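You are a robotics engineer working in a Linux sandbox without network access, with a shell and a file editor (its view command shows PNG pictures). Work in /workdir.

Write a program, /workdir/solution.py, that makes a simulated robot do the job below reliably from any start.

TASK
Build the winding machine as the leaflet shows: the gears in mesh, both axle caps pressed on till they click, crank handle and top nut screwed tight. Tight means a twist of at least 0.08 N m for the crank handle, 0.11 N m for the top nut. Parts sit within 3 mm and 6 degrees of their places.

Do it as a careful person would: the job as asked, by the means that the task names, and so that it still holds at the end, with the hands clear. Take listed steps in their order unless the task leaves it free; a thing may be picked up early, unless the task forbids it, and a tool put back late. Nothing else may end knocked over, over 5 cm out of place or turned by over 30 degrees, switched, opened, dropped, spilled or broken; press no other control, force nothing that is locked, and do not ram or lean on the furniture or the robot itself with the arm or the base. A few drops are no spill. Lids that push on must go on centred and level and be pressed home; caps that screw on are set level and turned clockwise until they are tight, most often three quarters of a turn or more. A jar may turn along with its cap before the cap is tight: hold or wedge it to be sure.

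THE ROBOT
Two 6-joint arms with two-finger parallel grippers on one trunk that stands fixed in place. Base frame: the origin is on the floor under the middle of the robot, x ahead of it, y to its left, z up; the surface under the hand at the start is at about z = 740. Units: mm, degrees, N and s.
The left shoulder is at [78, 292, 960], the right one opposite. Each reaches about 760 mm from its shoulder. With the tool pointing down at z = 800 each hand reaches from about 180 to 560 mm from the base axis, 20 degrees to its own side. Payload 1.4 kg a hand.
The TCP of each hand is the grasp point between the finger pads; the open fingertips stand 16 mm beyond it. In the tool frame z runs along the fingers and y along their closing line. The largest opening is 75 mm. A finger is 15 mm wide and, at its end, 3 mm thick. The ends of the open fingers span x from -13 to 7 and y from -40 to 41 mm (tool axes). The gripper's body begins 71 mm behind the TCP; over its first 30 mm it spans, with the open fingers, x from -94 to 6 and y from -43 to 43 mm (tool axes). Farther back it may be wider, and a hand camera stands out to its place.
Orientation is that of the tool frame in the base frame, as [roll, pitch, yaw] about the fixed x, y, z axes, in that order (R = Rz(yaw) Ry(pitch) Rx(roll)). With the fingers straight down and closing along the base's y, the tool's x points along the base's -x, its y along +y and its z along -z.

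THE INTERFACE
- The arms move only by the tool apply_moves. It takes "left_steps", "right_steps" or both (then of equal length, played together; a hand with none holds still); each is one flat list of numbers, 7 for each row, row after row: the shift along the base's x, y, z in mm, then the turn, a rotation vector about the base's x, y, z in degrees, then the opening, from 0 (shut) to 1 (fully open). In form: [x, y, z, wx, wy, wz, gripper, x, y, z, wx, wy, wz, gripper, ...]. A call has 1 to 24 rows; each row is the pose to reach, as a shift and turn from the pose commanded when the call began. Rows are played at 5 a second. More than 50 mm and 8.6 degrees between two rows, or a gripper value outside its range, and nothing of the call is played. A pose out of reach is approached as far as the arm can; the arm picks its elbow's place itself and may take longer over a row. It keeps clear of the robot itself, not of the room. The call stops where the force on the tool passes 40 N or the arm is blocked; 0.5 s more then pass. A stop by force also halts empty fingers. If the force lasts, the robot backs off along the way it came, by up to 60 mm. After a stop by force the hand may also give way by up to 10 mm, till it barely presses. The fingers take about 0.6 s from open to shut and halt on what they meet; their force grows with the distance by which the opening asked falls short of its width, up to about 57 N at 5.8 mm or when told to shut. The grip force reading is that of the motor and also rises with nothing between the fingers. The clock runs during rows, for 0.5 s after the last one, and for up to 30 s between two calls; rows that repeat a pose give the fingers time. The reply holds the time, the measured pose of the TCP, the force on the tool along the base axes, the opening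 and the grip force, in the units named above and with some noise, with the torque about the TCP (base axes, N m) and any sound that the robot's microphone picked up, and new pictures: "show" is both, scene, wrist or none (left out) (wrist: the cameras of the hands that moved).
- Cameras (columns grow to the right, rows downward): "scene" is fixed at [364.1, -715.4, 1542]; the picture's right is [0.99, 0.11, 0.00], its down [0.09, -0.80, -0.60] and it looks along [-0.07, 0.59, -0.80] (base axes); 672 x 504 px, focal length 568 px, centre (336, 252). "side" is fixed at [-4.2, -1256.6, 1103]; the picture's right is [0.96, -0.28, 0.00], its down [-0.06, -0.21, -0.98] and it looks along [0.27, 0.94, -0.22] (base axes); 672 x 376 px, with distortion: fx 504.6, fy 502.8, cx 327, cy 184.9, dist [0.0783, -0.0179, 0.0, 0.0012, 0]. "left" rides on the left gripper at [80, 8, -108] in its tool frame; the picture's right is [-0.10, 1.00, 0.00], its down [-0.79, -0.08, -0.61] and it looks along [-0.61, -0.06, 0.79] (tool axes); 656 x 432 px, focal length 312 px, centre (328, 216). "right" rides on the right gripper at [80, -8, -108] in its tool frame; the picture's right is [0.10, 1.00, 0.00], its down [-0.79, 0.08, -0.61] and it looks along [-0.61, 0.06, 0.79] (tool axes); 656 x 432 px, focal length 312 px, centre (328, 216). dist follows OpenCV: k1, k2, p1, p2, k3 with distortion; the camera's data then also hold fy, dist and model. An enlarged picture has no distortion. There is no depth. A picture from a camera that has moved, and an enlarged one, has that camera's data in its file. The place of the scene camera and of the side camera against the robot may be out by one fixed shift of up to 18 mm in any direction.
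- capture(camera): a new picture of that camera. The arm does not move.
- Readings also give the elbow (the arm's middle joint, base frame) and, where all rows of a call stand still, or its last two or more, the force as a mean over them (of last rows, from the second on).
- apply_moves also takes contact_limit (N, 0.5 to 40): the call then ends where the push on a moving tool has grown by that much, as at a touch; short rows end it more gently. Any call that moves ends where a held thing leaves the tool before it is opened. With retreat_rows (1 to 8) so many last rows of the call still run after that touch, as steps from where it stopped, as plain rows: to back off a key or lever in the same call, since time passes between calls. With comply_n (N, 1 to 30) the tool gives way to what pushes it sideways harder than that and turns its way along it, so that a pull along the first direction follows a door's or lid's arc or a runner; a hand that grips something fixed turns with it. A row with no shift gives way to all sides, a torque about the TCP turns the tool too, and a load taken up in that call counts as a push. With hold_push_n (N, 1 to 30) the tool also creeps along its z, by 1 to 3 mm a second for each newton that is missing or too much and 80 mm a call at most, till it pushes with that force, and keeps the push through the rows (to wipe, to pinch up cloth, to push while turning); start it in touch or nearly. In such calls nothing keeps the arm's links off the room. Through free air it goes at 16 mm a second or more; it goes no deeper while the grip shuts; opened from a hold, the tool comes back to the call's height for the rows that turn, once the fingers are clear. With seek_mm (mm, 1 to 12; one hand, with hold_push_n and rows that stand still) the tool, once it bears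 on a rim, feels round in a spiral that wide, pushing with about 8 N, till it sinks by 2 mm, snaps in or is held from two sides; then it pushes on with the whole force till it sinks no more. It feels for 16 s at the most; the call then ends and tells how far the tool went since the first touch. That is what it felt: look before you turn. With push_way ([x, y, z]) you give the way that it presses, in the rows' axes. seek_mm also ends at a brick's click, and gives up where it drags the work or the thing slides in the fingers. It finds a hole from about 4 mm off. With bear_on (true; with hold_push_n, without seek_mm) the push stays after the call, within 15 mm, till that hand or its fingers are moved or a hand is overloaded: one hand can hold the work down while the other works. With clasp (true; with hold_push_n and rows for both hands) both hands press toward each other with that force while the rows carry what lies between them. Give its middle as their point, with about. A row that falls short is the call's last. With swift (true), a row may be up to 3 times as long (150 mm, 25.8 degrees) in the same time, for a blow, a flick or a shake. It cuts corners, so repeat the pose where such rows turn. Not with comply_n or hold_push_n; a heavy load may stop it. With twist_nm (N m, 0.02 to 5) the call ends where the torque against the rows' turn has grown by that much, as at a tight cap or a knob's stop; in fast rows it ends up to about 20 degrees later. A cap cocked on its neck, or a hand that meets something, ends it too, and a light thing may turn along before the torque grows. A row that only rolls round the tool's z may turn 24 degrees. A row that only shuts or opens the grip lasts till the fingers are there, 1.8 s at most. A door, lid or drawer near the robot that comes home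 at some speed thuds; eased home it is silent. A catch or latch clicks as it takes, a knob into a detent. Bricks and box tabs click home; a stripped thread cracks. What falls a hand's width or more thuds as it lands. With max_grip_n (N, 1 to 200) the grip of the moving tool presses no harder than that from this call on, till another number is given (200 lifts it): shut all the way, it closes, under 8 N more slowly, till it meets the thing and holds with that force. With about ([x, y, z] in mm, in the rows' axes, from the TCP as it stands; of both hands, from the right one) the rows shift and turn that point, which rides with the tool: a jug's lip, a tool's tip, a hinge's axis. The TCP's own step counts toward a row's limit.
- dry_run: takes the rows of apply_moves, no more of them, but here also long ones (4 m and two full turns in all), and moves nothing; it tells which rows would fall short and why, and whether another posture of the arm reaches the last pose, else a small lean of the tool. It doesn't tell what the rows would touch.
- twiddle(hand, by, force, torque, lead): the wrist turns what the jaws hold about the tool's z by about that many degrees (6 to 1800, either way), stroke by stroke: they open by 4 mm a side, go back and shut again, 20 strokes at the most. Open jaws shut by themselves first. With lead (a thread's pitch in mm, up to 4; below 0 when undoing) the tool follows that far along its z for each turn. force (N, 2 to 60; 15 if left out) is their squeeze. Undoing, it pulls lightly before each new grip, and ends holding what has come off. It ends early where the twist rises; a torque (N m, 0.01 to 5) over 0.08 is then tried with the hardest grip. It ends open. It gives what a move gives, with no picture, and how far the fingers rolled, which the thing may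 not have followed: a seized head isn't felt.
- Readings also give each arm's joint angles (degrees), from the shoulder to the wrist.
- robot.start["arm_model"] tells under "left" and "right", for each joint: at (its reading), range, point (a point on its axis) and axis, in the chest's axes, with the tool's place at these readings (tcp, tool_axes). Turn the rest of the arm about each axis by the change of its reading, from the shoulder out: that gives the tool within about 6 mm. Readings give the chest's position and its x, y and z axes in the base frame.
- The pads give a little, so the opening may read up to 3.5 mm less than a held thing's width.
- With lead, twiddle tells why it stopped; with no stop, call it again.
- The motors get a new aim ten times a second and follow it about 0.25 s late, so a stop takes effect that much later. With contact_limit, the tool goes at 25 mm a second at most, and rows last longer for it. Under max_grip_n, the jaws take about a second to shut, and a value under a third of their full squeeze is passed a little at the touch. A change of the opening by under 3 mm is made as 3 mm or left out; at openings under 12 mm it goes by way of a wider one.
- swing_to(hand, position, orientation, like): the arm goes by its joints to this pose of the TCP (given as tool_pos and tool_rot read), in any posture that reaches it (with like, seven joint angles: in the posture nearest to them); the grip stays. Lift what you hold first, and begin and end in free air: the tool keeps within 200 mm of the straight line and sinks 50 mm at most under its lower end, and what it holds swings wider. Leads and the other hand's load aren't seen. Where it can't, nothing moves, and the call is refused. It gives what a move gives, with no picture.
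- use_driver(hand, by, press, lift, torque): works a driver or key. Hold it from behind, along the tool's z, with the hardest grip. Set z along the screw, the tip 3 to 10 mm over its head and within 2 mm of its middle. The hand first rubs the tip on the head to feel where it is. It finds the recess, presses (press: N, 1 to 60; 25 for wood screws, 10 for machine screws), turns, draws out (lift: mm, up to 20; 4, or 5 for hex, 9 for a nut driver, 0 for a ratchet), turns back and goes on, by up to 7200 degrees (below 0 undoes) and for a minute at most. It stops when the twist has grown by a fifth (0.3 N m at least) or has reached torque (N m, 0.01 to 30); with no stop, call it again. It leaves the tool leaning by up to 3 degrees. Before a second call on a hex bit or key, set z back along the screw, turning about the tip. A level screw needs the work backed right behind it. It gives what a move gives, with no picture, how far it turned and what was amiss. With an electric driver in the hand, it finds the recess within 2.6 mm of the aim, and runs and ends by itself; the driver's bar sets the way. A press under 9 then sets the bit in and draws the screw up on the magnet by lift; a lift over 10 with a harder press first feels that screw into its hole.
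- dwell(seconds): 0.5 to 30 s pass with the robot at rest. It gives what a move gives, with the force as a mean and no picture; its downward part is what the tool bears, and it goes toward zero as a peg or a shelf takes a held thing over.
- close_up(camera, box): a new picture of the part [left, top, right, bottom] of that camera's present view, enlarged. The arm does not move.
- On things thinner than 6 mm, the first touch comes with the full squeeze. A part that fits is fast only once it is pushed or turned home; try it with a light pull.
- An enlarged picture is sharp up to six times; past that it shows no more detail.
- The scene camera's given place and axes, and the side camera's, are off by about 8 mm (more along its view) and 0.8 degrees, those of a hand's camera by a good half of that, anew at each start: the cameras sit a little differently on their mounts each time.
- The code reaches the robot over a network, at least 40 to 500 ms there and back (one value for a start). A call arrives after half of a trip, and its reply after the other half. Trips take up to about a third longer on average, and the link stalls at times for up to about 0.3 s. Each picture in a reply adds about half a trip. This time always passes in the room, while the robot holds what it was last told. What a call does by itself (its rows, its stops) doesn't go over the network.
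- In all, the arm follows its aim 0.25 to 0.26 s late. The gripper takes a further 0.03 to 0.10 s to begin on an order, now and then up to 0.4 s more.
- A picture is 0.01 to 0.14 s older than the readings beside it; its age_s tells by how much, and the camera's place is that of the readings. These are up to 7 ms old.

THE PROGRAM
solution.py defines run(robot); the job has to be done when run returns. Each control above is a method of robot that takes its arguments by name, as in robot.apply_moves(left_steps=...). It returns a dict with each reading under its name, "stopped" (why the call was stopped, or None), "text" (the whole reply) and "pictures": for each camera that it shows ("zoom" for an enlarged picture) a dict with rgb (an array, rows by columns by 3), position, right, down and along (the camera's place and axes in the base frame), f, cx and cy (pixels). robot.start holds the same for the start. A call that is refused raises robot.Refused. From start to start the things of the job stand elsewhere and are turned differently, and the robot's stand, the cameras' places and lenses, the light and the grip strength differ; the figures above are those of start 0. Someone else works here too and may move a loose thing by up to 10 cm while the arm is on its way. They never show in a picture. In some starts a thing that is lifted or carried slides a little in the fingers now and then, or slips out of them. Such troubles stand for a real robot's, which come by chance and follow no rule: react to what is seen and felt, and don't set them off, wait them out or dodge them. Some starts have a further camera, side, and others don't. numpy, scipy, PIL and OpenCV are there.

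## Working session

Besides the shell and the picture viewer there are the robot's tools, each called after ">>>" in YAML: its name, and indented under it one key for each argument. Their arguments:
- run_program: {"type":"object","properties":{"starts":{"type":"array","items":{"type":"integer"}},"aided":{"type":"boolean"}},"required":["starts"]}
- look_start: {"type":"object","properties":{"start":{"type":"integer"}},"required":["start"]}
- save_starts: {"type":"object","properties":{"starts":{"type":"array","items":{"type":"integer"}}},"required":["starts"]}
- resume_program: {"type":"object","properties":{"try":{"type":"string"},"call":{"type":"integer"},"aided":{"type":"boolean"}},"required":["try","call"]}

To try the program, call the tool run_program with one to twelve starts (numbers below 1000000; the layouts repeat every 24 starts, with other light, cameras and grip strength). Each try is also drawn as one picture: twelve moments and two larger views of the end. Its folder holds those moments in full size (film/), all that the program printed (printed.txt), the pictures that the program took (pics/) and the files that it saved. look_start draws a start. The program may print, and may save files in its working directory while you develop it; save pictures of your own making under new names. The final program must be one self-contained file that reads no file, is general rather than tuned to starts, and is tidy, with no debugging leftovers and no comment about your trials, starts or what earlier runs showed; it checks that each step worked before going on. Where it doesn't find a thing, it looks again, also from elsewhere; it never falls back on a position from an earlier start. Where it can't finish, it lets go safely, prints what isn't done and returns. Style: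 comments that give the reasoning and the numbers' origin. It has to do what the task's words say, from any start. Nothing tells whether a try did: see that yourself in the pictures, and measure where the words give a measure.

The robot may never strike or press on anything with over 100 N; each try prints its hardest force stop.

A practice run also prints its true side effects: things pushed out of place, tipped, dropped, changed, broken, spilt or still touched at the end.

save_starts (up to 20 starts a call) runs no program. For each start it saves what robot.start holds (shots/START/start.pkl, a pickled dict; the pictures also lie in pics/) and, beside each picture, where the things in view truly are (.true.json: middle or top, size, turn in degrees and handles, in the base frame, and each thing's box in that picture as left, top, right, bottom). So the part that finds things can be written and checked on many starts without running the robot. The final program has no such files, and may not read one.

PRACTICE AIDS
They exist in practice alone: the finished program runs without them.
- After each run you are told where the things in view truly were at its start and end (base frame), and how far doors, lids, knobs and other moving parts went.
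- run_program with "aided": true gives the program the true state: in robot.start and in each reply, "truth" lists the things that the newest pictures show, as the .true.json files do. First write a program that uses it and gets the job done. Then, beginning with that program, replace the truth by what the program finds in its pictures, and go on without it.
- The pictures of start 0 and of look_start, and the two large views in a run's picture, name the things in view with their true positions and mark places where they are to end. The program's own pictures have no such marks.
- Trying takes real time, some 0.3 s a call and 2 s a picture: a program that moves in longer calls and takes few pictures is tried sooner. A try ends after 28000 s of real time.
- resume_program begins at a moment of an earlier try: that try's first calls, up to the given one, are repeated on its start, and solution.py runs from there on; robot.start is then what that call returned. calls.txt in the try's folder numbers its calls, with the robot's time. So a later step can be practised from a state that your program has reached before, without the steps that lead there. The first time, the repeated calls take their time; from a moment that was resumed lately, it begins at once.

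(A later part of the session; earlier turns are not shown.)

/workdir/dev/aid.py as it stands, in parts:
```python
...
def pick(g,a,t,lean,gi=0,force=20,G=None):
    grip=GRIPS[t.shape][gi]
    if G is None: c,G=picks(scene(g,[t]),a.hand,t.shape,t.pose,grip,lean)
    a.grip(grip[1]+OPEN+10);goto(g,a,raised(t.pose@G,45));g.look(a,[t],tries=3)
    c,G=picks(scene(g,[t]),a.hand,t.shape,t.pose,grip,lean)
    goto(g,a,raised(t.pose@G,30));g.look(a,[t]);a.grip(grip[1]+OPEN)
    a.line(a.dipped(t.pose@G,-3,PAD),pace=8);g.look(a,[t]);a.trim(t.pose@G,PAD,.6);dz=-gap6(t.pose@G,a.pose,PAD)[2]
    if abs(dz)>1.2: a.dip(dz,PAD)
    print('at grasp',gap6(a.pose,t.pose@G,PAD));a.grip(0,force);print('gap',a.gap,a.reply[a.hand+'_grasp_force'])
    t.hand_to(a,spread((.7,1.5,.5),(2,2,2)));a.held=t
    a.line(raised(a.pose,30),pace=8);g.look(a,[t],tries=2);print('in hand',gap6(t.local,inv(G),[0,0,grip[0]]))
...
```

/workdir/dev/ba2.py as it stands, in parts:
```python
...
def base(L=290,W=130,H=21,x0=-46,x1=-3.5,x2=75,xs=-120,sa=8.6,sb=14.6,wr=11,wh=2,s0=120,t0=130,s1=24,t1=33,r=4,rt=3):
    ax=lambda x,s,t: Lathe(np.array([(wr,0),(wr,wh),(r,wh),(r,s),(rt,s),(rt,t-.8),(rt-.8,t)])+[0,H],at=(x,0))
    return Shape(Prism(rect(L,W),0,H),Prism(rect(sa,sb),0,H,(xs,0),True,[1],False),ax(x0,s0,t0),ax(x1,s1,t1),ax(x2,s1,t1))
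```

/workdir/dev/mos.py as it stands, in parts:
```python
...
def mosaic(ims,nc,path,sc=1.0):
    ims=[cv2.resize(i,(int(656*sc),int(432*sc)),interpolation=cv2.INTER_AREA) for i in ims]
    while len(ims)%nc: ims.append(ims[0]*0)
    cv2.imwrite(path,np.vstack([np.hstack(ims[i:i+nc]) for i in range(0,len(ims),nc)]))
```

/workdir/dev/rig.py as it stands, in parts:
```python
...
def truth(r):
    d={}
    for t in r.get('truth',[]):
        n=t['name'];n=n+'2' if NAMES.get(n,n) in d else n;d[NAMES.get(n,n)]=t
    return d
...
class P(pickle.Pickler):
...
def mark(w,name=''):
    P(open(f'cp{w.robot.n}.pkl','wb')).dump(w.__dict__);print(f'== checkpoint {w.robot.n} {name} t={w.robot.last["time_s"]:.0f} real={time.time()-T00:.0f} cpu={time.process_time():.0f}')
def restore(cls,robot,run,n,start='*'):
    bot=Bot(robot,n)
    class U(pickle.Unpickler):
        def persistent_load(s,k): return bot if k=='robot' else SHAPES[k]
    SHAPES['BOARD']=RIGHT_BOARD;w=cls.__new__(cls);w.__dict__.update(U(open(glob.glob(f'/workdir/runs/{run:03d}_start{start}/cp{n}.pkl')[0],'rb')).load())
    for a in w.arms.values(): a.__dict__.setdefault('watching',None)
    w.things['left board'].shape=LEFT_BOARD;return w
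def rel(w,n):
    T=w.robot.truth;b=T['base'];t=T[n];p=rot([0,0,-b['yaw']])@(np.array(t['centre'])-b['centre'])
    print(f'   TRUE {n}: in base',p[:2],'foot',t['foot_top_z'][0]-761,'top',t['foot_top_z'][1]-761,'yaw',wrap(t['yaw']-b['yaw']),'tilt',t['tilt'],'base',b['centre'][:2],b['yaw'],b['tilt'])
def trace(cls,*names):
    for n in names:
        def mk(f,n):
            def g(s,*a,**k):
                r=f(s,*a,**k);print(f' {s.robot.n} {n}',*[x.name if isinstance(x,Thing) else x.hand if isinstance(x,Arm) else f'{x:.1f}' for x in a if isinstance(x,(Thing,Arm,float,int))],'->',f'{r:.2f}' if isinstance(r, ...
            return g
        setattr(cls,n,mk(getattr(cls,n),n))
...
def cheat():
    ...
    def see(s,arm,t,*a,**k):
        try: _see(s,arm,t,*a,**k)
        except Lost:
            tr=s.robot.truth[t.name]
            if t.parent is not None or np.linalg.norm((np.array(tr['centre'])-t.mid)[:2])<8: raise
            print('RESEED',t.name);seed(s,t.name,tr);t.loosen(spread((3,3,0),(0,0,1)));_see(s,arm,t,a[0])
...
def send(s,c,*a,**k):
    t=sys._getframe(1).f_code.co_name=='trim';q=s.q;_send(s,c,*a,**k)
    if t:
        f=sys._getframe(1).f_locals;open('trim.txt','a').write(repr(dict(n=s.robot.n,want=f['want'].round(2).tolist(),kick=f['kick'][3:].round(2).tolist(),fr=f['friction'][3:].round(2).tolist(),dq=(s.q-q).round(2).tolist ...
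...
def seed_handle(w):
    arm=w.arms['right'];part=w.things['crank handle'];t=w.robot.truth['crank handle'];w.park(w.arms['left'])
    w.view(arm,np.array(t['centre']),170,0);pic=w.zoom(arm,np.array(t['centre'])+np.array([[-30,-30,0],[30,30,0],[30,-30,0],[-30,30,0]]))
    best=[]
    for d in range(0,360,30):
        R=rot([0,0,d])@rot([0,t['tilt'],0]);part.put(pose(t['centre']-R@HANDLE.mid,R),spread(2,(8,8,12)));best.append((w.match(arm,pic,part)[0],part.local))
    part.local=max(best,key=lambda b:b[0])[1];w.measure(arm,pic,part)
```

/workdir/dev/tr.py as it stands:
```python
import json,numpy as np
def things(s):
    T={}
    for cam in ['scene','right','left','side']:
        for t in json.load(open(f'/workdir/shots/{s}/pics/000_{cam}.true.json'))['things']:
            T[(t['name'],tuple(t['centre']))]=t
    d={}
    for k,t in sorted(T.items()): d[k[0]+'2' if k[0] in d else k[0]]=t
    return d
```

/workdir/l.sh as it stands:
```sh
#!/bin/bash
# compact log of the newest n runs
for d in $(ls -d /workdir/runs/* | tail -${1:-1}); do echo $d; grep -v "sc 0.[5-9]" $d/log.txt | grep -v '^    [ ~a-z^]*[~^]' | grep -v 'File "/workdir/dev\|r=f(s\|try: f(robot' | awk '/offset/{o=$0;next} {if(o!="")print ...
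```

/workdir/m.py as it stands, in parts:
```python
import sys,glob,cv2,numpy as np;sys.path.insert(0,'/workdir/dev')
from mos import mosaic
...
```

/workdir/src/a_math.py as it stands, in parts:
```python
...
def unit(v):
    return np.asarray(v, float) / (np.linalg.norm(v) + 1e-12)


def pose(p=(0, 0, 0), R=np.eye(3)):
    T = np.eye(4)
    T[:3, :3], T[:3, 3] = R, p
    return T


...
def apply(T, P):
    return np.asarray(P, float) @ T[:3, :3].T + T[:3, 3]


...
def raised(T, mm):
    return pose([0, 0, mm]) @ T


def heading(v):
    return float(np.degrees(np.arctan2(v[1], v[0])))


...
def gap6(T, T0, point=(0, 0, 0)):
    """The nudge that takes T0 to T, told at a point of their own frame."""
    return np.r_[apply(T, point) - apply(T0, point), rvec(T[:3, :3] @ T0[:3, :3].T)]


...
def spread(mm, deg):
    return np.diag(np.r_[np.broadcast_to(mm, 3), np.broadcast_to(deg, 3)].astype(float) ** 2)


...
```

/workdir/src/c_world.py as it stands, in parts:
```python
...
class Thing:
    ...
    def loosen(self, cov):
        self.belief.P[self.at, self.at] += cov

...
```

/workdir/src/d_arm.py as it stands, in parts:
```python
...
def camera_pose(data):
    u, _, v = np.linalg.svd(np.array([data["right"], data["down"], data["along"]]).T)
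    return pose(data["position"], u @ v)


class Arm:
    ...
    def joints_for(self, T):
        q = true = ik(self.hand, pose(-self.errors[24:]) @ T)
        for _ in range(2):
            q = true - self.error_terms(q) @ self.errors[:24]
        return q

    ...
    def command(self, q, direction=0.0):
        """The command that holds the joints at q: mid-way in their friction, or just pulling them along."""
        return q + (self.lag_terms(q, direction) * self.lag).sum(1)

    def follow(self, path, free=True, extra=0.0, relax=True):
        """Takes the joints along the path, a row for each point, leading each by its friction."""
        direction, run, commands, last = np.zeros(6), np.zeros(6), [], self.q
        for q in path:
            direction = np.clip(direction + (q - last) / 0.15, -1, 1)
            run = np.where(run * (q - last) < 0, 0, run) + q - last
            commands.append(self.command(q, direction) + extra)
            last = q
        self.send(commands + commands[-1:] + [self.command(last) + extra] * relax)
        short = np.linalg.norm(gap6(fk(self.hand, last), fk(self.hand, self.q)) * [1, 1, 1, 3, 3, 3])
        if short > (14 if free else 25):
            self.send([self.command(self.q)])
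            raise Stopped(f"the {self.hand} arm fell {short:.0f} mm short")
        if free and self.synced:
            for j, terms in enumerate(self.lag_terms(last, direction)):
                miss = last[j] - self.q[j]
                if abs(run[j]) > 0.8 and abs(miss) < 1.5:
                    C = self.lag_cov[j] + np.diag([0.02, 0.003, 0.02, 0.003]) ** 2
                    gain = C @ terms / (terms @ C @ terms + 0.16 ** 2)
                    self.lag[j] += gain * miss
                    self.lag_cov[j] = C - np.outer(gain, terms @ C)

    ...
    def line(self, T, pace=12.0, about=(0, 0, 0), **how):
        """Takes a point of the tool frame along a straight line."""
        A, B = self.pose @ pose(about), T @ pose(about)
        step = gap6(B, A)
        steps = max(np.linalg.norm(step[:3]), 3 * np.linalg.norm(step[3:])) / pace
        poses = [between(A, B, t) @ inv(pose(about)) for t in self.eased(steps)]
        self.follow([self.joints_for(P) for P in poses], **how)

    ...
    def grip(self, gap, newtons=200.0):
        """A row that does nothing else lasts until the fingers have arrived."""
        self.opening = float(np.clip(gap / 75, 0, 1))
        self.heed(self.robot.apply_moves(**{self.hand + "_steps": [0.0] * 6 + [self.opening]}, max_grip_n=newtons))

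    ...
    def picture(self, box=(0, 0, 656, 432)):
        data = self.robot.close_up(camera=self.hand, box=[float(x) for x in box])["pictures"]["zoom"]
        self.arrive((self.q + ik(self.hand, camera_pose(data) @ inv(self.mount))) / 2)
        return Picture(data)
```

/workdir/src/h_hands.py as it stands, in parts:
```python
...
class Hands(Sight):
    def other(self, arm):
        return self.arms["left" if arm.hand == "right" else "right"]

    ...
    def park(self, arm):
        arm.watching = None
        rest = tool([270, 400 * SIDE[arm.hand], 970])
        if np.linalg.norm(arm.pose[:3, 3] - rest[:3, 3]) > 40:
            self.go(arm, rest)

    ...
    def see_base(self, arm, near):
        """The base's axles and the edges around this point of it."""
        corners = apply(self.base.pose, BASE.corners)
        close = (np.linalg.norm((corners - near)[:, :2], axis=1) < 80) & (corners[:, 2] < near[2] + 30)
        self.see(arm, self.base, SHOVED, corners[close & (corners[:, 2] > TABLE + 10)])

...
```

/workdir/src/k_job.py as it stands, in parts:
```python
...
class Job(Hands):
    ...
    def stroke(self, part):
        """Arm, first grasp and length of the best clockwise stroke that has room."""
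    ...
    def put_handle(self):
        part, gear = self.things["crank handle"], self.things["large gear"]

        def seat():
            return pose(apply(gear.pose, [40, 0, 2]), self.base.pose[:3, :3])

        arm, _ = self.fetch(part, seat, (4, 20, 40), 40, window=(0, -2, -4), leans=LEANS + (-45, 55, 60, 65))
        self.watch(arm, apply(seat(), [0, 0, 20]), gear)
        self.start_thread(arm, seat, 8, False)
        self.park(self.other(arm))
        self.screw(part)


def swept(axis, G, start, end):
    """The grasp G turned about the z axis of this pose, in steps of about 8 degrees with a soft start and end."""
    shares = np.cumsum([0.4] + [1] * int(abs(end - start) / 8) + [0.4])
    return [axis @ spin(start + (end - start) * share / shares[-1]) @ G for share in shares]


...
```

```bash
cd /workdir; python3 - <<'E'
import re
s=open('src/d_arm.py').read()
s=s.replace("def follow(self, path, free=True, extra=0.0, relax=True):","def follow(self, path, free=True, extra=0.0, relax=True, **options):")
s=s.replace("self.send(commands + commands[-1:] + [self.command(last) + extra] * relax)","self.send(commands + commands[-1:] + [self.command(last) + extra] * relax, **options)")
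open('src/d_arm.py','w').write(s)
E
cat > solution.py <<'E'
import sys;sys.path.insert(0,'/workdir/dev')
from rig import *
trace(Job,'take','leave')
cheat()
def screw(self,part):
    mark(self,'engaged')
    width=GRIPS[part.shape][0][1];turned=0
    part.local = pose(part.local[:3, 3])
    arm, G, span = self.stroke(part)
    self.park(self.other(arm))
    arm.grip(width + OPEN + 6)
    self.go(arm, raised(part.pose @ G, 35))
    self.see_base(arm, part.mid)
    arm.line(raised(part.pose @ G, 12), about=PAD)
    self.see(arm, part, spread((2, 2, 1), 0.2))
    arm.line(part.pose @ G, 5, PAD)
    stops=0
    for i in range(16):
        part.loosen(spread((1,1,1),0))
        self.see(arm, part, spread((3, 3, 1), 0.2))
        axis=pose(part.pose[:3, 3], self.base.pose[:3, :3])
        arm.grip(0,12);t0=arm.reply[arm.hand+'_wrist_torque'];T0=arm.pose
        try: arm.follow([arm.joints_for(T) for T in swept(axis,G,0,-span)],free=False,relax=False,twist_nm=0.04)
        except Stopped as e: stops+=1;arm.synced=True;print(arm.reply['text'][:300].replace('\n',' | '))
        done=(heading(T0[:3,1])-heading(arm.pose[:3,1]))%360;turned+=done
        r=arm.reply;tr=self.robot.truth
        print(f'turned {turned:.0f}',part.local[:3,3],'pad',apply(inv(axis)@arm.pose,PAD),'tq',t0,r[arm.hand+'_wrist_torque'],'F',r[arm.hand+'_force'],r[arm.hand+'_grasp_force'],'lag',(ik(arm.hand,arm.aim)-arm.q))
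        arm.grip(width+OPEN)
        arm.follow([arm.joints_for(T) for T in swept(axis, G, -done, 0)]);arm.picture()
        h=tr['crank handle'];print('   true',h['centre'],h['foot_top_z'],h['yaw'],'gear',tr['large gear']['yaw'],tr['base']['centre'],tr['base']['yaw'])
        if stops>=3: break
    mark(self)
Job.screw=screw
@guarded
def run(robot):
    w=restore(Job,robot,30,113,7)
    w.put_handle()
E
```

```text
(no output)
```

>>> resume_program:
  try: "030_start7"
  call: 113
  aided: true

```text
start 7: the program ran to its end; ended at 323 s after 86 calls; force stops 0; side effects: none; picture: runs/031_start7/film.png
truly, at the start (base frame, mm): machine base middle [436.0, -110.0, 816.0], turned -99.0 degrees; large gear middle [532.0, -392.0, 757.0], turned 73.0 degrees; idler gear middle [306.0, -503.0, 756.0], turned -33.0 degrees; spindle gear middle [335.0, -386.0, 780.0], turned -49.0 degrees; yarn plate middle [599.0, 233.0, 754.0], turned 72.0 degrees; winding core middle [303.0, 141.0, 773.0], turned -83.0 degrees; yarn guide middle [520.0, 236.0, 801.0], turned 0.0 degrees; axle cap middle [388.0, -456.0, 753.0], turned 167.0 degrees; axle cap middle [493.0, -553.0, 750.0], turned -26.0 degrees; crank handle middle [390.0, -293.0, 749.0], turned -115.0 degrees; top nut middle [453.0, 293.0, 752.0], turned 31.0 degrees; gear board middle [452.0, -434.0, 749.0], turned -91.0 degrees; machine parts board middle [460.0, 176.0, 751.0], turned -90.0 degrees
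truly, at the end (base frame, mm): machine base middle [436.0, -110.0, 816.0], turned -99.0 degrees; large gear middle [424.0, -184.0, 775.0], turned 163.0 degrees; idler gear middle [306.0, -503.0, 756.0], turned -33.0 degrees; spindle gear middle [335.0, -386.0, 780.0], turned -49.0 degrees; yarn plate middle [599.0, 233.0, 754.0], turned 72.0 degrees; winding core middle [303.0, 141.0, 773.0], turned -83.0 degrees; yarn guide middle [520.0, 236.0, 801.0], turned 0.0 degrees; axle cap middle [424.0, -184.0, 794.0], turned -149.0 degrees; axle cap middle [493.0, -553.0, 750.0], turned -26.0 degrees; crank handle middle [388.0, -172.0, 799.0], turned 137.0 degrees; top nut middle [453.0, 293.0, 752.0], turned 31.0 degrees; gear board middle [452.0, -434.0, 749.0], turned -91.0 degrees; machine leaflet middle [732.0, -80.0, 873.0], turned -86.0 degrees; machine parts board middle [460.0, 176.0, 751.0], turned -90.0 degrees
```

```bash
cd /workdir; ./l.sh 1 330 | tail -40
```

```text
/workdir/runs/031_start7
 133 take right crank handle 20.6 -> 1.00
   141 l k handle f1003 sc 0.48 d [ 0.2 -1.8  0.5 -0.2 -0.4  0.2] 0.1s
   145 l k handle f1050 sc 0.48 d [ 0.1 -0.   0.  -0.   0.1  0. ] 0.0s
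rose 0.4458673834116098
   162 l k handle f1093 sc 0.46 d [ 0.9 -0.8  0.6 -0.2  0.1  0.2] 0.1s
 167 leave right 35.0 -> 7.97
== checkpoint 168 engaged t=255 real=178 cpu=7
turned 158 [ 90.43 -35.39  31.78] pad [-3.45 -0.91 42.75] tq [-0.01, -0.05, -0.02] [0.0, 0.01, 0.04] F [4.8, 1.6, -1.0] 13.9 lag [-0.32 -1.88  0.9  -0.97  0.25  1.61]
   true [387.0, -190.0, 800.0] [770.0, 830.0] -51.0 gear -171.0 [436.0, -110.0, 816.0] -99.0
   ## stop 184 stopped in row 13 (right hand): the torque grew by the amount asked; the commanded pose is now the measured one
time_s: 297.0 | left_tool_pos: [275.7, 398.3, 971.2] | left_tool_rot: [-178.9, 1.1, -178.2] | left_force: [0.0, -0.4, 0.1] | left_wrist_torque: [0.0, 0.0, 0.02] | left_finger_gap: 74.9 | left_grasp_force: 0.0 | left_joint angles: [-21.9, 0.7, 0.0, 105.7, 73.0, 88.5, -20.1] | left_elbow: [82.0, 308.9, 1224.1] | right_
turned 232 [ 88.6  -35.98  31.72] pad [-6.17 -6.91 42.34] tq [-0.03, 0.0, 0.0] [-0.09, -0.16, -0.08] F [0.4, 0.4, 0.7] 13.4 lag [ 0. -0.  0. -0.  0. -0.]
   true [386.0, -187.0, 799.0] [769.0, 829.0] -116.0 gear -176.0 [436.0, -110.0, 816.0] -99.0
   ## stop 190 stopped in row 13 (right hand): the torque grew by the amount asked; the commanded pose is now the measured one
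time_s: 309.1 | left_tool_pos: [275.6, 398.3, 971.2] | left_tool_rot: [-178.9, 1.1, -178.2] | left_force: [-0.4, 0.2, -0.7] | left_wrist_torque: [-0.03, -0.02, -0.03] | left_finger_gap: 74.9 | left_grasp_force: 0.1 | left_joint angles: [-21.9, 0.7, 0.0, 105.7, 73.0, 88.6, -20.1] | left_elbow: [82.0, 308.9, 1224.1] | 
turned 308 [ 86.13 -36.22  31.42] pad [-4.27 -9.89 43.65] tq [-0.01, 0.02, -0.01] [-0.1, -0.13, -0.09] F [0.1, 0.8, -0.2] 13.1 lag [-0. -0.  0. -0.  0. -0.]
   true [386.0, -184.0, 799.0] [769.0, 829.0] 176.0 gear -179.0 [436.0, -110.0, 816.0] -99.0
   ## stop 196 stopped in row 9 (right hand): the torque grew by the amount asked; the commanded pose is now the measured one
time_s: 319.7 | left_tool_pos: [275.6, 398.3, 971.2] | left_tool_rot: [-178.9, 1.1, -178.2] | left_force: [-0.2, -0.9, -0.2] | left_wrist_torque: [0.01, 0.01, 0.02] | left_finger_gap: 74.9 | left_grasp_force: 0.1 | left_joint angles: [-21.9, 0.7, 0.0, 105.7, 73.0, 88.5, -20.1] | left_elbow: [82.0, 308.9, 1224.1] | ri
turned 348 [ 83.02 -37.02  31.45] pad [-5.64 -3.16 42.65] tq [0.01, 0.01, -0.03] [-0.09, -0.18, -0.06] F [2.0, 1.6, 0.8] 8.5 lag [ 0. -0.  0. -0.  0.  0.]
   true [388.0, -172.0, 799.0] [769.0, 829.0] 137.0 gear 163.0 [436.0, -110.0, 816.0] -99.0
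== checkpoint 199  t=323 real=232 cpu=10
```

```bash
cd /workdir; cat > solution.py <<'E'
import sys;sys.path.insert(0,'/workdir/dev')
from rig import *
trace(Job,'take','leave')
cheat()
def screw(self,part):
    width=GRIPS[part.shape][0][1];turned=0;gear=self.things['large gear']
    part.local = pose(part.local[:3, 3])
    arm, G, span = self.stroke(part)
    self.park(self.other(arm))
    arm.grip(width + OPEN + 6)
    self.go(arm, raised(part.pose @ G, 35))
    self.see_base(arm, part.mid)
    arm.line(raised(part.pose @ G, 12), about=PAD)
    self.see(arm, part, spread((2, 2, 1), 0.2))
    arm.line(part.pose @ G, 5, PAD)
    stops=0
    for i in range(16):
        part.loosen(spread((1,1,1),0))
        self.see(arm, part, spread((6, 6, 1), 0.2))
        if np.linalg.norm(gap6(part.pose@G,arm.pose,PAD)[:2])>2: arm.line(part.pose@G,5,PAD);self.see(arm, part, spread((6, 6, 1), 0.2))
        axis=pose(part.pose[:3, 3], self.base.pose[:3, :3])
        rad=unit((part.pose[:3,3]-gear.pose[:3,3])*[1,1,0]);tan=np.cross(rad,UP)
        h=self.robot.truth['crank handle'];print('   true',h['centre'],h['yaw'],'gear',self.robot.truth['large gear']['yaw'],self.robot.truth['base']['centre'],self.robot.truth['base']['yaw'],'est',part.local[:3,3])
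        arm.grip(0,45);a=0;out=[];step=span if turned<700 else 20
        while a<span:
            arm.follow([arm.joints_for(T) for T in swept(axis,G,-a,-a-step)],free=False,relax=False);a+=step;turned+=step
            d=apply(arm.pose,PAD)-axis[:3,3];r=arm.reply
            out.append(f"{d@tan:.1f}/{d@rad:.1f}:{r[arm.hand+'_wrist_torque'][2]:.2f}/{np.dot(r[arm.hand+'_force'],tan):.1f}")
            if d@tan>13: stops+=1;break
        print('turned',turned,*out)
        arm.send([arm.command(arm.q)])
        arm.grip(width+OPEN)
        moved=pose((apply(arm.pose,PAD)-axis[:3,3])*[1,1,0]*(a<span))
        part.local=inv(self.base.pose)@moved@part.pose
        arm.follow([arm.joints_for(T) for T in swept(moved@axis, G, -a, 0)])
        if stops>=3: break
    mark(self)
Job.screw=screw
@guarded
def run(robot):
    w=restore(Job,robot,31,168,7)
    w.screw(w.things['crank handle'])
E
```

```text
(no output)
```

>>> resume_program:
  try: "031_start7"
  call: 168
  aided: true

```text
start 7: the program ran to its end; ended at 463 s after 119 calls; force stops 0; side effects: none; picture: runs/032_start7/film.png
truly, at the start (base frame, mm): machine base middle [436.0, -110.0, 816.0], turned -99.0 degrees; large gear middle [532.0, -392.0, 757.0], turned 73.0 degrees; idler gear middle [306.0, -503.0, 756.0], turned -33.0 degrees; spindle gear middle [335.0, -386.0, 780.0], turned -49.0 degrees; yarn plate middle [599.0, 233.0, 754.0], turned 72.0 degrees; winding core middle [303.0, 141.0, 773.0], turned -83.0 degrees; yarn guide middle [520.0, 236.0, 801.0], turned 0.0 degrees; axle cap middle [388.0, -456.0, 753.0], turned 167.0 degrees; axle cap middle [493.0, -553.0, 750.0], turned -26.0 degrees; crank handle middle [390.0, -293.0, 749.0], turned -115.0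 degrees; top nut middle [453.0, 293.0, 752.0], turned 31.0 degrees; gear board middle [452.0, -434.0, 749.0], turned -91.0 degrees; machine parts board middle [460.0, 176.0, 751.0], turned -90.0 degrees
truly, at the end (base frame, mm): machine base middle [380.0, -108.0, 816.0], turned -60.0 degrees; large gear middle [417.0, -173.0, 775.0], turned 112.0 degrees; idler gear middle [306.0, -503.0, 756.0], turned -33.0 degrees; spindle gear middle [335.0, -386.0, 780.0], turned -49.0 degrees; yarn plate middle [599.0, 233.0, 754.0], turned 72.0 degrees; winding core middle [303.0, 141.0, 773.0], turned -83.0 degrees; yarn guide middle [520.0, 236.0, 801.0], turned 0.0 degrees; axle cap middle [417.0, -173.0, 794.0], turned -130.0 degrees; axle cap middle [493.0, -553.0, 750.0], turned -26.0 degrees; crank handle middle [403.0, -138.0, 796.0], turned 63.0 degrees; top nut middle [453.0, 293.0, 752.0], turned 31.0 degrees; gear board middle [452.0, -434.0, 749.0], turned -91.0 degrees; machine leaflet middle [732.0, -80.0, 873.0], turned -86.0 degrees; machine parts board middle [460.0, 176.0, 751.0], turned -90.0 degrees
EXC Lost('the crank handle is not where it was') ['run:88', 'run:42', 'screw:19', 'see:78', 'see:67']
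```

```bash
cd /workdir; ./l.sh 1 230 | tail -50
```

```text
/workdir/runs/032_start7
   true [387.0, -192.0, 800.0] 107.0 gear -167.0 [436.0, -110.0, 816.0] -99.0 est [ 90.49 -35.84  31.56]
turned 160 3.8/-0.7:0.06/1.4
   true [387.0, -190.0, 800.0] -51.0 gear -171.0 [436.0, -110.0, 816.0] -99.0 est [ 88.66 -35.89  31.68]
turned 320 4.8/0.0:0.05/1.5
   true [387.0, -186.0, 799.0] 151.0 gear -176.0 [436.0, -110.0, 816.0] -99.0 est [ 85.44 -36.46  31.46]
turned 480 6.3/0.6:0.07/2.3
   true [387.0, -183.0, 799.0] -4.0 gear 179.0 [437.0, -110.0, 816.0] -99.0 est [ 82.25 -37.11  30.98]
turned 640 4.5/0.6:0.08/1.4
   true [387.0, -182.0, 798.0] -162.0 gear 177.0 [437.0, -110.0, 816.0] -99.0 est [ 80.47 -37.33  30.51]
turned 800 4.6/0.3:0.05/1.6
   true [387.0, -179.0, 798.0] 40.0 gear 172.0 [437.0, -110.0, 816.0] -99.0 est [ 78.1  -37.49  30.18]
turned 960 1.0/1.9:0.11/-1.2 0.2/2.1:0.09/-2.7 0.6/2.5:0.10/-3.1 0.2/2.3:0.09/-2.6 0.1/1.3:0.06/2.4 0.1/0.8:0.10/3.8 0.2/0.2:0.06/3.0 0.0/-0.3:0.04/2.1
   true [387.0, -182.0, 797.0] -117.0 gear 177.0 [437.0, -110.0, 816.0] -99.0 est [ 80.49 -37.11  29.6 ]
turned 1120 1.8/1.8:0.08/-2.2 -0.2/2.0:0.08/-1.3 -1.0/2.2:0.07/-1.8 -0.6/1.8:0.06/-1.5 -0.6/-0.1:0.10/2.9 0.7/-0.6:0.09/3.2 -0.4/-1.0:0.08/2.6 0.9/-0.9:0.13/2.5
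   true [387.0, -182.0, 797.0] 85.0 gear 177.0 [437.0, -110.0, 816.0] -99.0 est [ 81.03 -37.04  29.07]
turned 1280 1.4/1.1:0.06/-2.0 0.3/1.0:0.06/-0.7 -0.3/1.9:0.08/-1.2 -1.1/1.9:0.05/-3.1 -0.9/0.7:0.07/2.7 -0.7/0.8:0.09/3.0 0.5/0.8:0.09/3.1 0.3/0.4:0.11/2.2
   true [387.0, -184.0, 797.0] -73.0 gear 179.0 [437.0, -110.0, 816.0] -99.0 est [ 81.82 -37.21  28.7 ]
turned 1440 1.9/1.1:0.07/-1.7 0.8/1.4:0.10/-1.2 0.3/2.2:0.09/-1.7 0.8/2.6:0.11/-2.1 -0.3/0.8:0.05/1.6 1.4/1.2:0.06/3.0 2.6/0.6:0.14/2.5 7.0/-0.7:0.19/4.1
   true [387.0, -178.0, 796.0] 133.0 gear 171.0 [437.0, -110.0, 816.0] -99.0 est [ 76.89 -37.85  28.34]
turned 1520 8.1/-0.5:0.17/-1.6 11.7/-2.1:0.29/1.1 12.9/-7.2:0.26/-0.5 13.2/-12.6:0.21/-0.6
   287 r k handle f1162 sc 0.11 0.24 d [0. 0. 0. 0. 0. 0.] FAILED
Traceback (most recent call last):
  File "solution.py", line 42, in run
    w.screw(w.things['crank handle'])
  File "solution.py", line 19, in screw
    self.see(arm, part, spread((6, 6, 1), 0.2))
  File "/workdir/src/h_hands.py", line 67, in see
    raise Lost(thing)
h_hands.Lost: the crank handle is not where it was
```

```bash
cd /workdir; cat dev/mos.py; python3 - <<'E'
import sys;sys.path.insert(0,'dev')
from mos import mosaic
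import cv2,json,numpy as np
ims=[cv2.imread(f'shots/{s}/pics/000_{c}.png') for s in (1,4,6,9,13,17) for c in ('left','right')]
mosaic(ims,4,'v/m.jpg',.62)
for s in range(0,20,2):
    d=json.load(open(f'shots/{s}/pics/000_scene.json'));print(s,np.round(d['position']),np.round(d['along'],2),d['f'])
E
```

```text
import pickle,cv2,numpy as np,sys
def mosaic(ims,nc,path,sc=1.0):
    ims=[cv2.resize(i,(int(656*sc),int(432*sc)),interpolation=cv2.INTER_AREA) for i in ims]
    while len(ims)%nc: ims.append(ims[0]*0)
    cv2.imwrite(path,np.vstack([np.hstack(ims[i:i+nc]) for i in range(0,len(ims),nc)]))
0 [ 364. -715. 1542.] [-0.07  0.59 -0.8 ] 567.6
2 [-274.  564. 1892.] [ 0.51 -0.42 -0.75] 692.4
4 [ 691.  675. 1442.] [-0.33 -0.64 -0.7 ] 692.4
6 [ 559.  591. 1622.] [-0.15 -0.64 -0.76] 507.0
8 [ 513. -750. 1534.] [-0.15  0.65 -0.74] 461.9
10 [ 281. -663. 1625.] [ 0.29  0.55 -0.78] 478.1
12 [ 729.  767. 1437.] [-0.36 -0.65 -0.67] 570.1
14 [ 573. -624. 1610.] [-0.25  0.53 -0.81] 437.7
16 [ 467. 1304. 1773.] [-0.04 -0.83 -0.55] 692.4
18 [  541. -1038.  1615.] [-0.13  0.79 -0.6 ] 685.3
```

View /workdir/v/m.jpg

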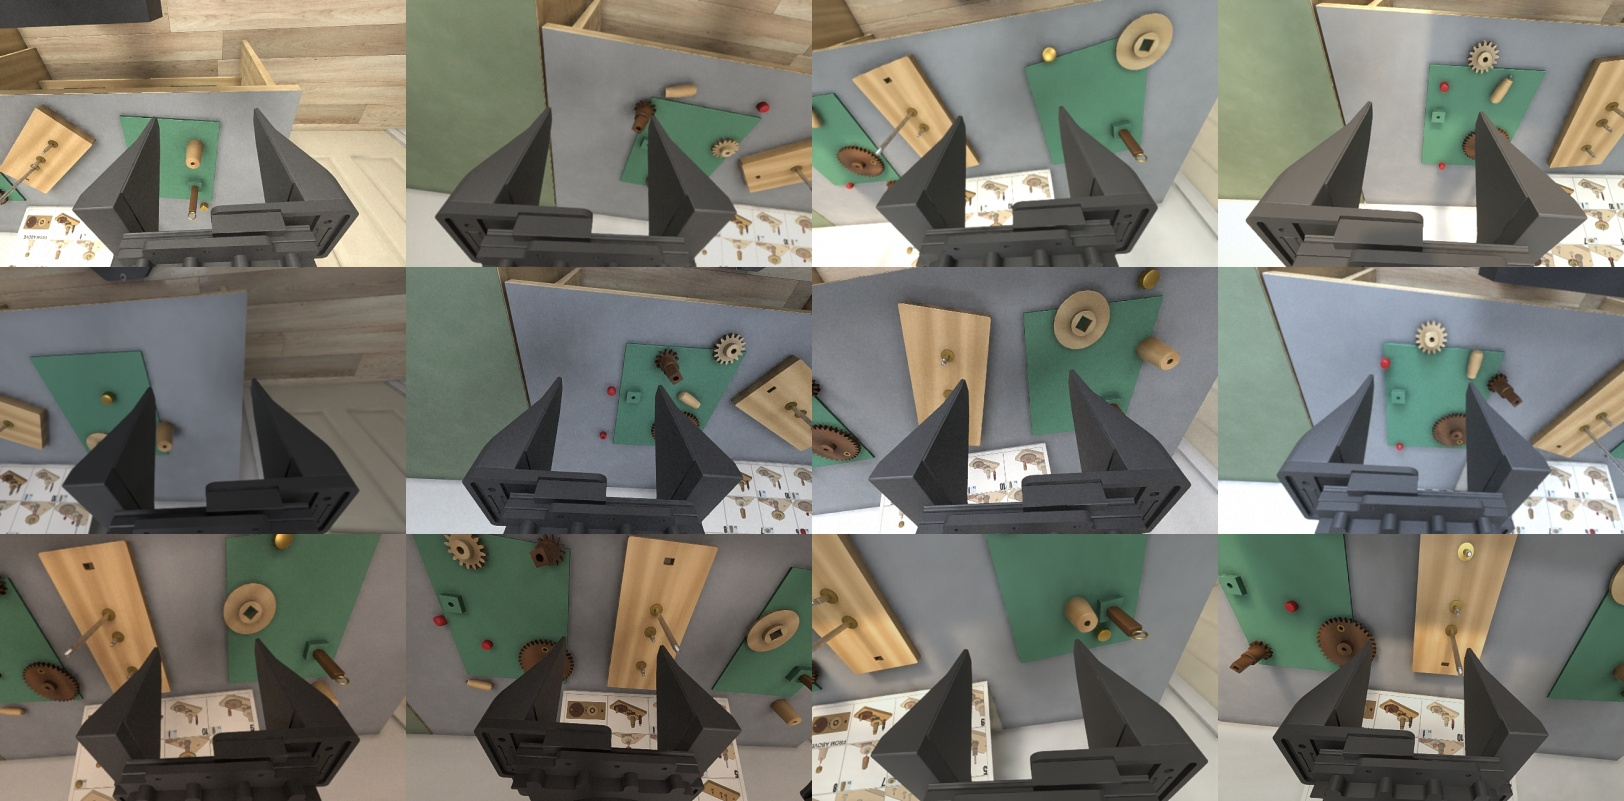

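```bash
cd /workdir; cat > dev/col.py <<'E'
import sys;sys.path.insert(0,'/workdir/src')
from e_parts import *
import json,pickle,collections
np.set_printoptions(precision=2,suppress=True,linewidth=170)
S=collections.defaultdict(list)
for s in range(20):
    st=pickle.load(open(f'/workdir/shots/{s}/start.pkl','rb'))
    for h in ('left','right'):
        d=st['pictures'][h];rgb=cv2.GaussianBlur(d['rgb'].astype(np.float32),(0,0),.8)+4;L=np.log(rgb)
        F=np.dstack([L[...,0]-L[...,1],L[...,1]-L[...,2],L.mean(2)])
        C=camera_pose(d);v,u=np.mgrid[:432,:656];r=np.dstack([(u-328)/d['f'],(v-216)/d['f'],np.ones(u.shape)])@C[:3,:3].T
        P=C[:3,3]+r*((740-C[2,3])/np.minimum(r[...,2],-.01))[...,None]
        ok=(P[...,0]>290)&(P[...,0]<560)&(P[...,1]>-560)&(P[...,1]<380)&((v<140)|(abs(u-328)<70))
        X=F[ok];X=X[np.hypot(X[:,0],X[:,1])<.25];g=np.median(X,0)
        S['TABLE'].append(g)
        for t in json.load(open(f'/workdir/shots/{s}/pics/000_{h}.true.json'))['things']:
            if 'box' not in t: continue
            a,b,c,e=t['box'];X=(F[b:e,a:c]-g).reshape(-1,3)
            if 'board' in t['name']: X=X[X[:,0]<-.15]
            elif 'leaf' in t['name']: X=X[X[:,2]>.1]
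            else: X=X[(X[:,0]+X[:,1]>.25)&(X[:,0]>-.02)]
            if len(X)>25: S[t['name']].append(np.median(X,0))
for k,v in S.items():
    v=np.array(v);print(f'{k:20s}',len(v),*[np.percentile(v[:,i],[0,10,50,90,100]) for i in range(3)])
E
python3 dev/col.py; python3 - <<'E'
import sys;sys.path.insert(0,'/workdir/dev')
from tr import things
import numpy as np
for s in range(20):
    d=things(s);l=d.get('machine leaflet');P=np.array([t['centre'] for k,t in d.items() if 'leaf' not in k and 'board' not in k])
    print(s,l and (l['centre'],l['yaw']),'base',d['machine base']['centre'][:2],d['machine base']['yaw'],'parts',P.min(0)[:2],P.max(0)[:2])
E
```

```text
TABLE                40 [nan nan nan nan nan] [nan nan nan nan nan] [nan nan nan nan nan]
machine base         38 [0.11 0.19 0.2  0.2  0.23] [0.18 0.31 0.33 0.34 0.35] [-0.12  0.02  0.13  0.23  0.63]
large gear           32 [0.25 0.27 0.31 0.32 0.34] [0.19 0.25 0.3  0.33 0.35] [-1.47 -0.86 -0.67 -0.48 -0.35]
yarn plate           25 [0.11 0.15 0.16 0.17 0.23] [0.21 0.28 0.29 0.31 0.34] [-0.24 -0.16  0.01  0.12  0.18]
winding core         22 [0.12 0.19 0.21 0.24 0.25] [0.17 0.31 0.36 0.39 0.46] [-0.76 -0.65 -0.26 -0.06  0.06]
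yarn guide           16 [0.2  0.26 0.3  0.31 0.32] [0.25 0.33 0.41 0.44 0.46] [-1.02 -0.99 -0.83 -0.73 -0.28]
top nut              18 [0.07 0.17 0.2  0.22 0.23] [0.46 0.54 0.66 0.7  0.72] [-0.58 -0.48 -0.37 -0.15  0.07]
machine parts board  32 [-0.47 -0.36 -0.36 -0.34 -0.28] [0.01 0.2  0.21 0.22 0.29] [-0.38 -0.35 -0.27 -0.17  0.14]
gear board           33 [-0.39 -0.37 -0.36 -0.34 -0.32] [0.12 0.2  0.21 0.22 0.23] [-0.47 -0.4  -0.26 -0.17  0.06]
machine leaflet      18 [0.03 0.03 0.04 0.04 0.05] [0.05 0.05 0.06 0.07 0.08] [0.42 0.44 0.48 0.5  0.58]
idler gear           19 [0.09 0.14 0.14 0.16 0.17] [0.16 0.23 0.27 0.29 0.31] [-0.42 -0.15 -0.04  0.05  0.4 ]
spindle gear         22 [0.22 0.27 0.3  0.35 0.38] [0.18 0.24 0.32 0.41 0.45] [-1.54 -1.16 -0.91 -0.68 -0.5 ]
axle cap             40 [0.61 0.77 0.93 1.06 1.1 ] [-0.1  -0.02  0.01  0.09  0.11] [-0.72 -0.62 -0.53 -0.36 -0.05]
crank handle         21 [0.13 0.16 0.18 0.19 0.21] [0.24 0.29 0.31 0.33 0.36] [-0.24 -0.1   0.04  0.2   0.26]
0 ([687.0, -78.0, 873.0], -89.0) base [383.0, -14.0] 141.0 parts [ 271. -450.] [513. 359.]
1 None base [460.0, 65.0] 131.0 parts [ 359. -346.] [669. 468.]
2 None base [497.0, -49.0] -70.0 parts [ 321. -453.] [616. 368.]
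3 ([690.0, -76.0, 873.0], -91.0) base [396.0, -107.0] -13.0 parts [ 282. -536.] [570. 333.]
4 None base [430.0, -60.0] 10.0 parts [ 306. -413.] [630. 386.]
5 ([636.0, 70.0, 873.0], -90.0) base [357.0, 108.0] -7.0 parts [ 221. -284.] [444. 458.]
6 None base [440.0, -132.0] 62.0 parts [ 312. -559.] [566. 301.]
7 None base [436.0, -110.0] -99.0 parts [ 303. -553.] [599. 293.]
8 ([678.0, -62.0, 873.0], -91.0) base [395.0, -118.0] -9.0 parts [ 241. -486.] [573. 285.]
9 None base [390.0, -76.0] 163.0 parts [ 257. -552.] [555. 293.]
10 None base [523.0, -115.0] -178.0 parts [ 423. -504.] [717. 343.]
11 ([699.0, -49.0, 873.0], -90.0) base [377.0, -55.0] -161.0 parts [ 259. -462.] [552. 289.]
12 None base [501.0, 66.0] -160.0 parts [ 360. -363.] [690. 474.]
13 ([659.0, -14.0, 873.0], -89.0) base [384.0, -54.0] -1.0 parts [ 266. -436.] [575. 349.]
14 None base [451.0, 16.0] -30.0 parts [ 306. -394.] [625. 422.]
15 None base [483.0, -14.0] -2.0 parts [ 396. -521.] [672. 336.]
16 None base [401.0, -110.0] 51.0 parts [ 307. -532.] [617. 262.]
17 ([649.0, -112.0, 873.0], -90.0) base [324.0, -83.0] -178.0 parts [ 185. -455.] [471. 341.]
18 ([689.0, 26.0, 873.0], -90.0) base [368.0, 36.0] -105.0 parts [ 251. -383.] [576. 417.]
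19 ([683.0, -111.0, 873.0], -89.0) base [405.0, -28.0] -178.0 parts [ 224. -475.] [574. 258.]
numpy/_core/fromnumeric.py:3860: RuntimeWarning: Mean of empty slice.
  return _methods._mean(a, axis=axis, dtype=dtype,
numpy/_core/_methods.py:136: RuntimeWarning: invalid value encountered in divide
  ret = um.true_divide(
```

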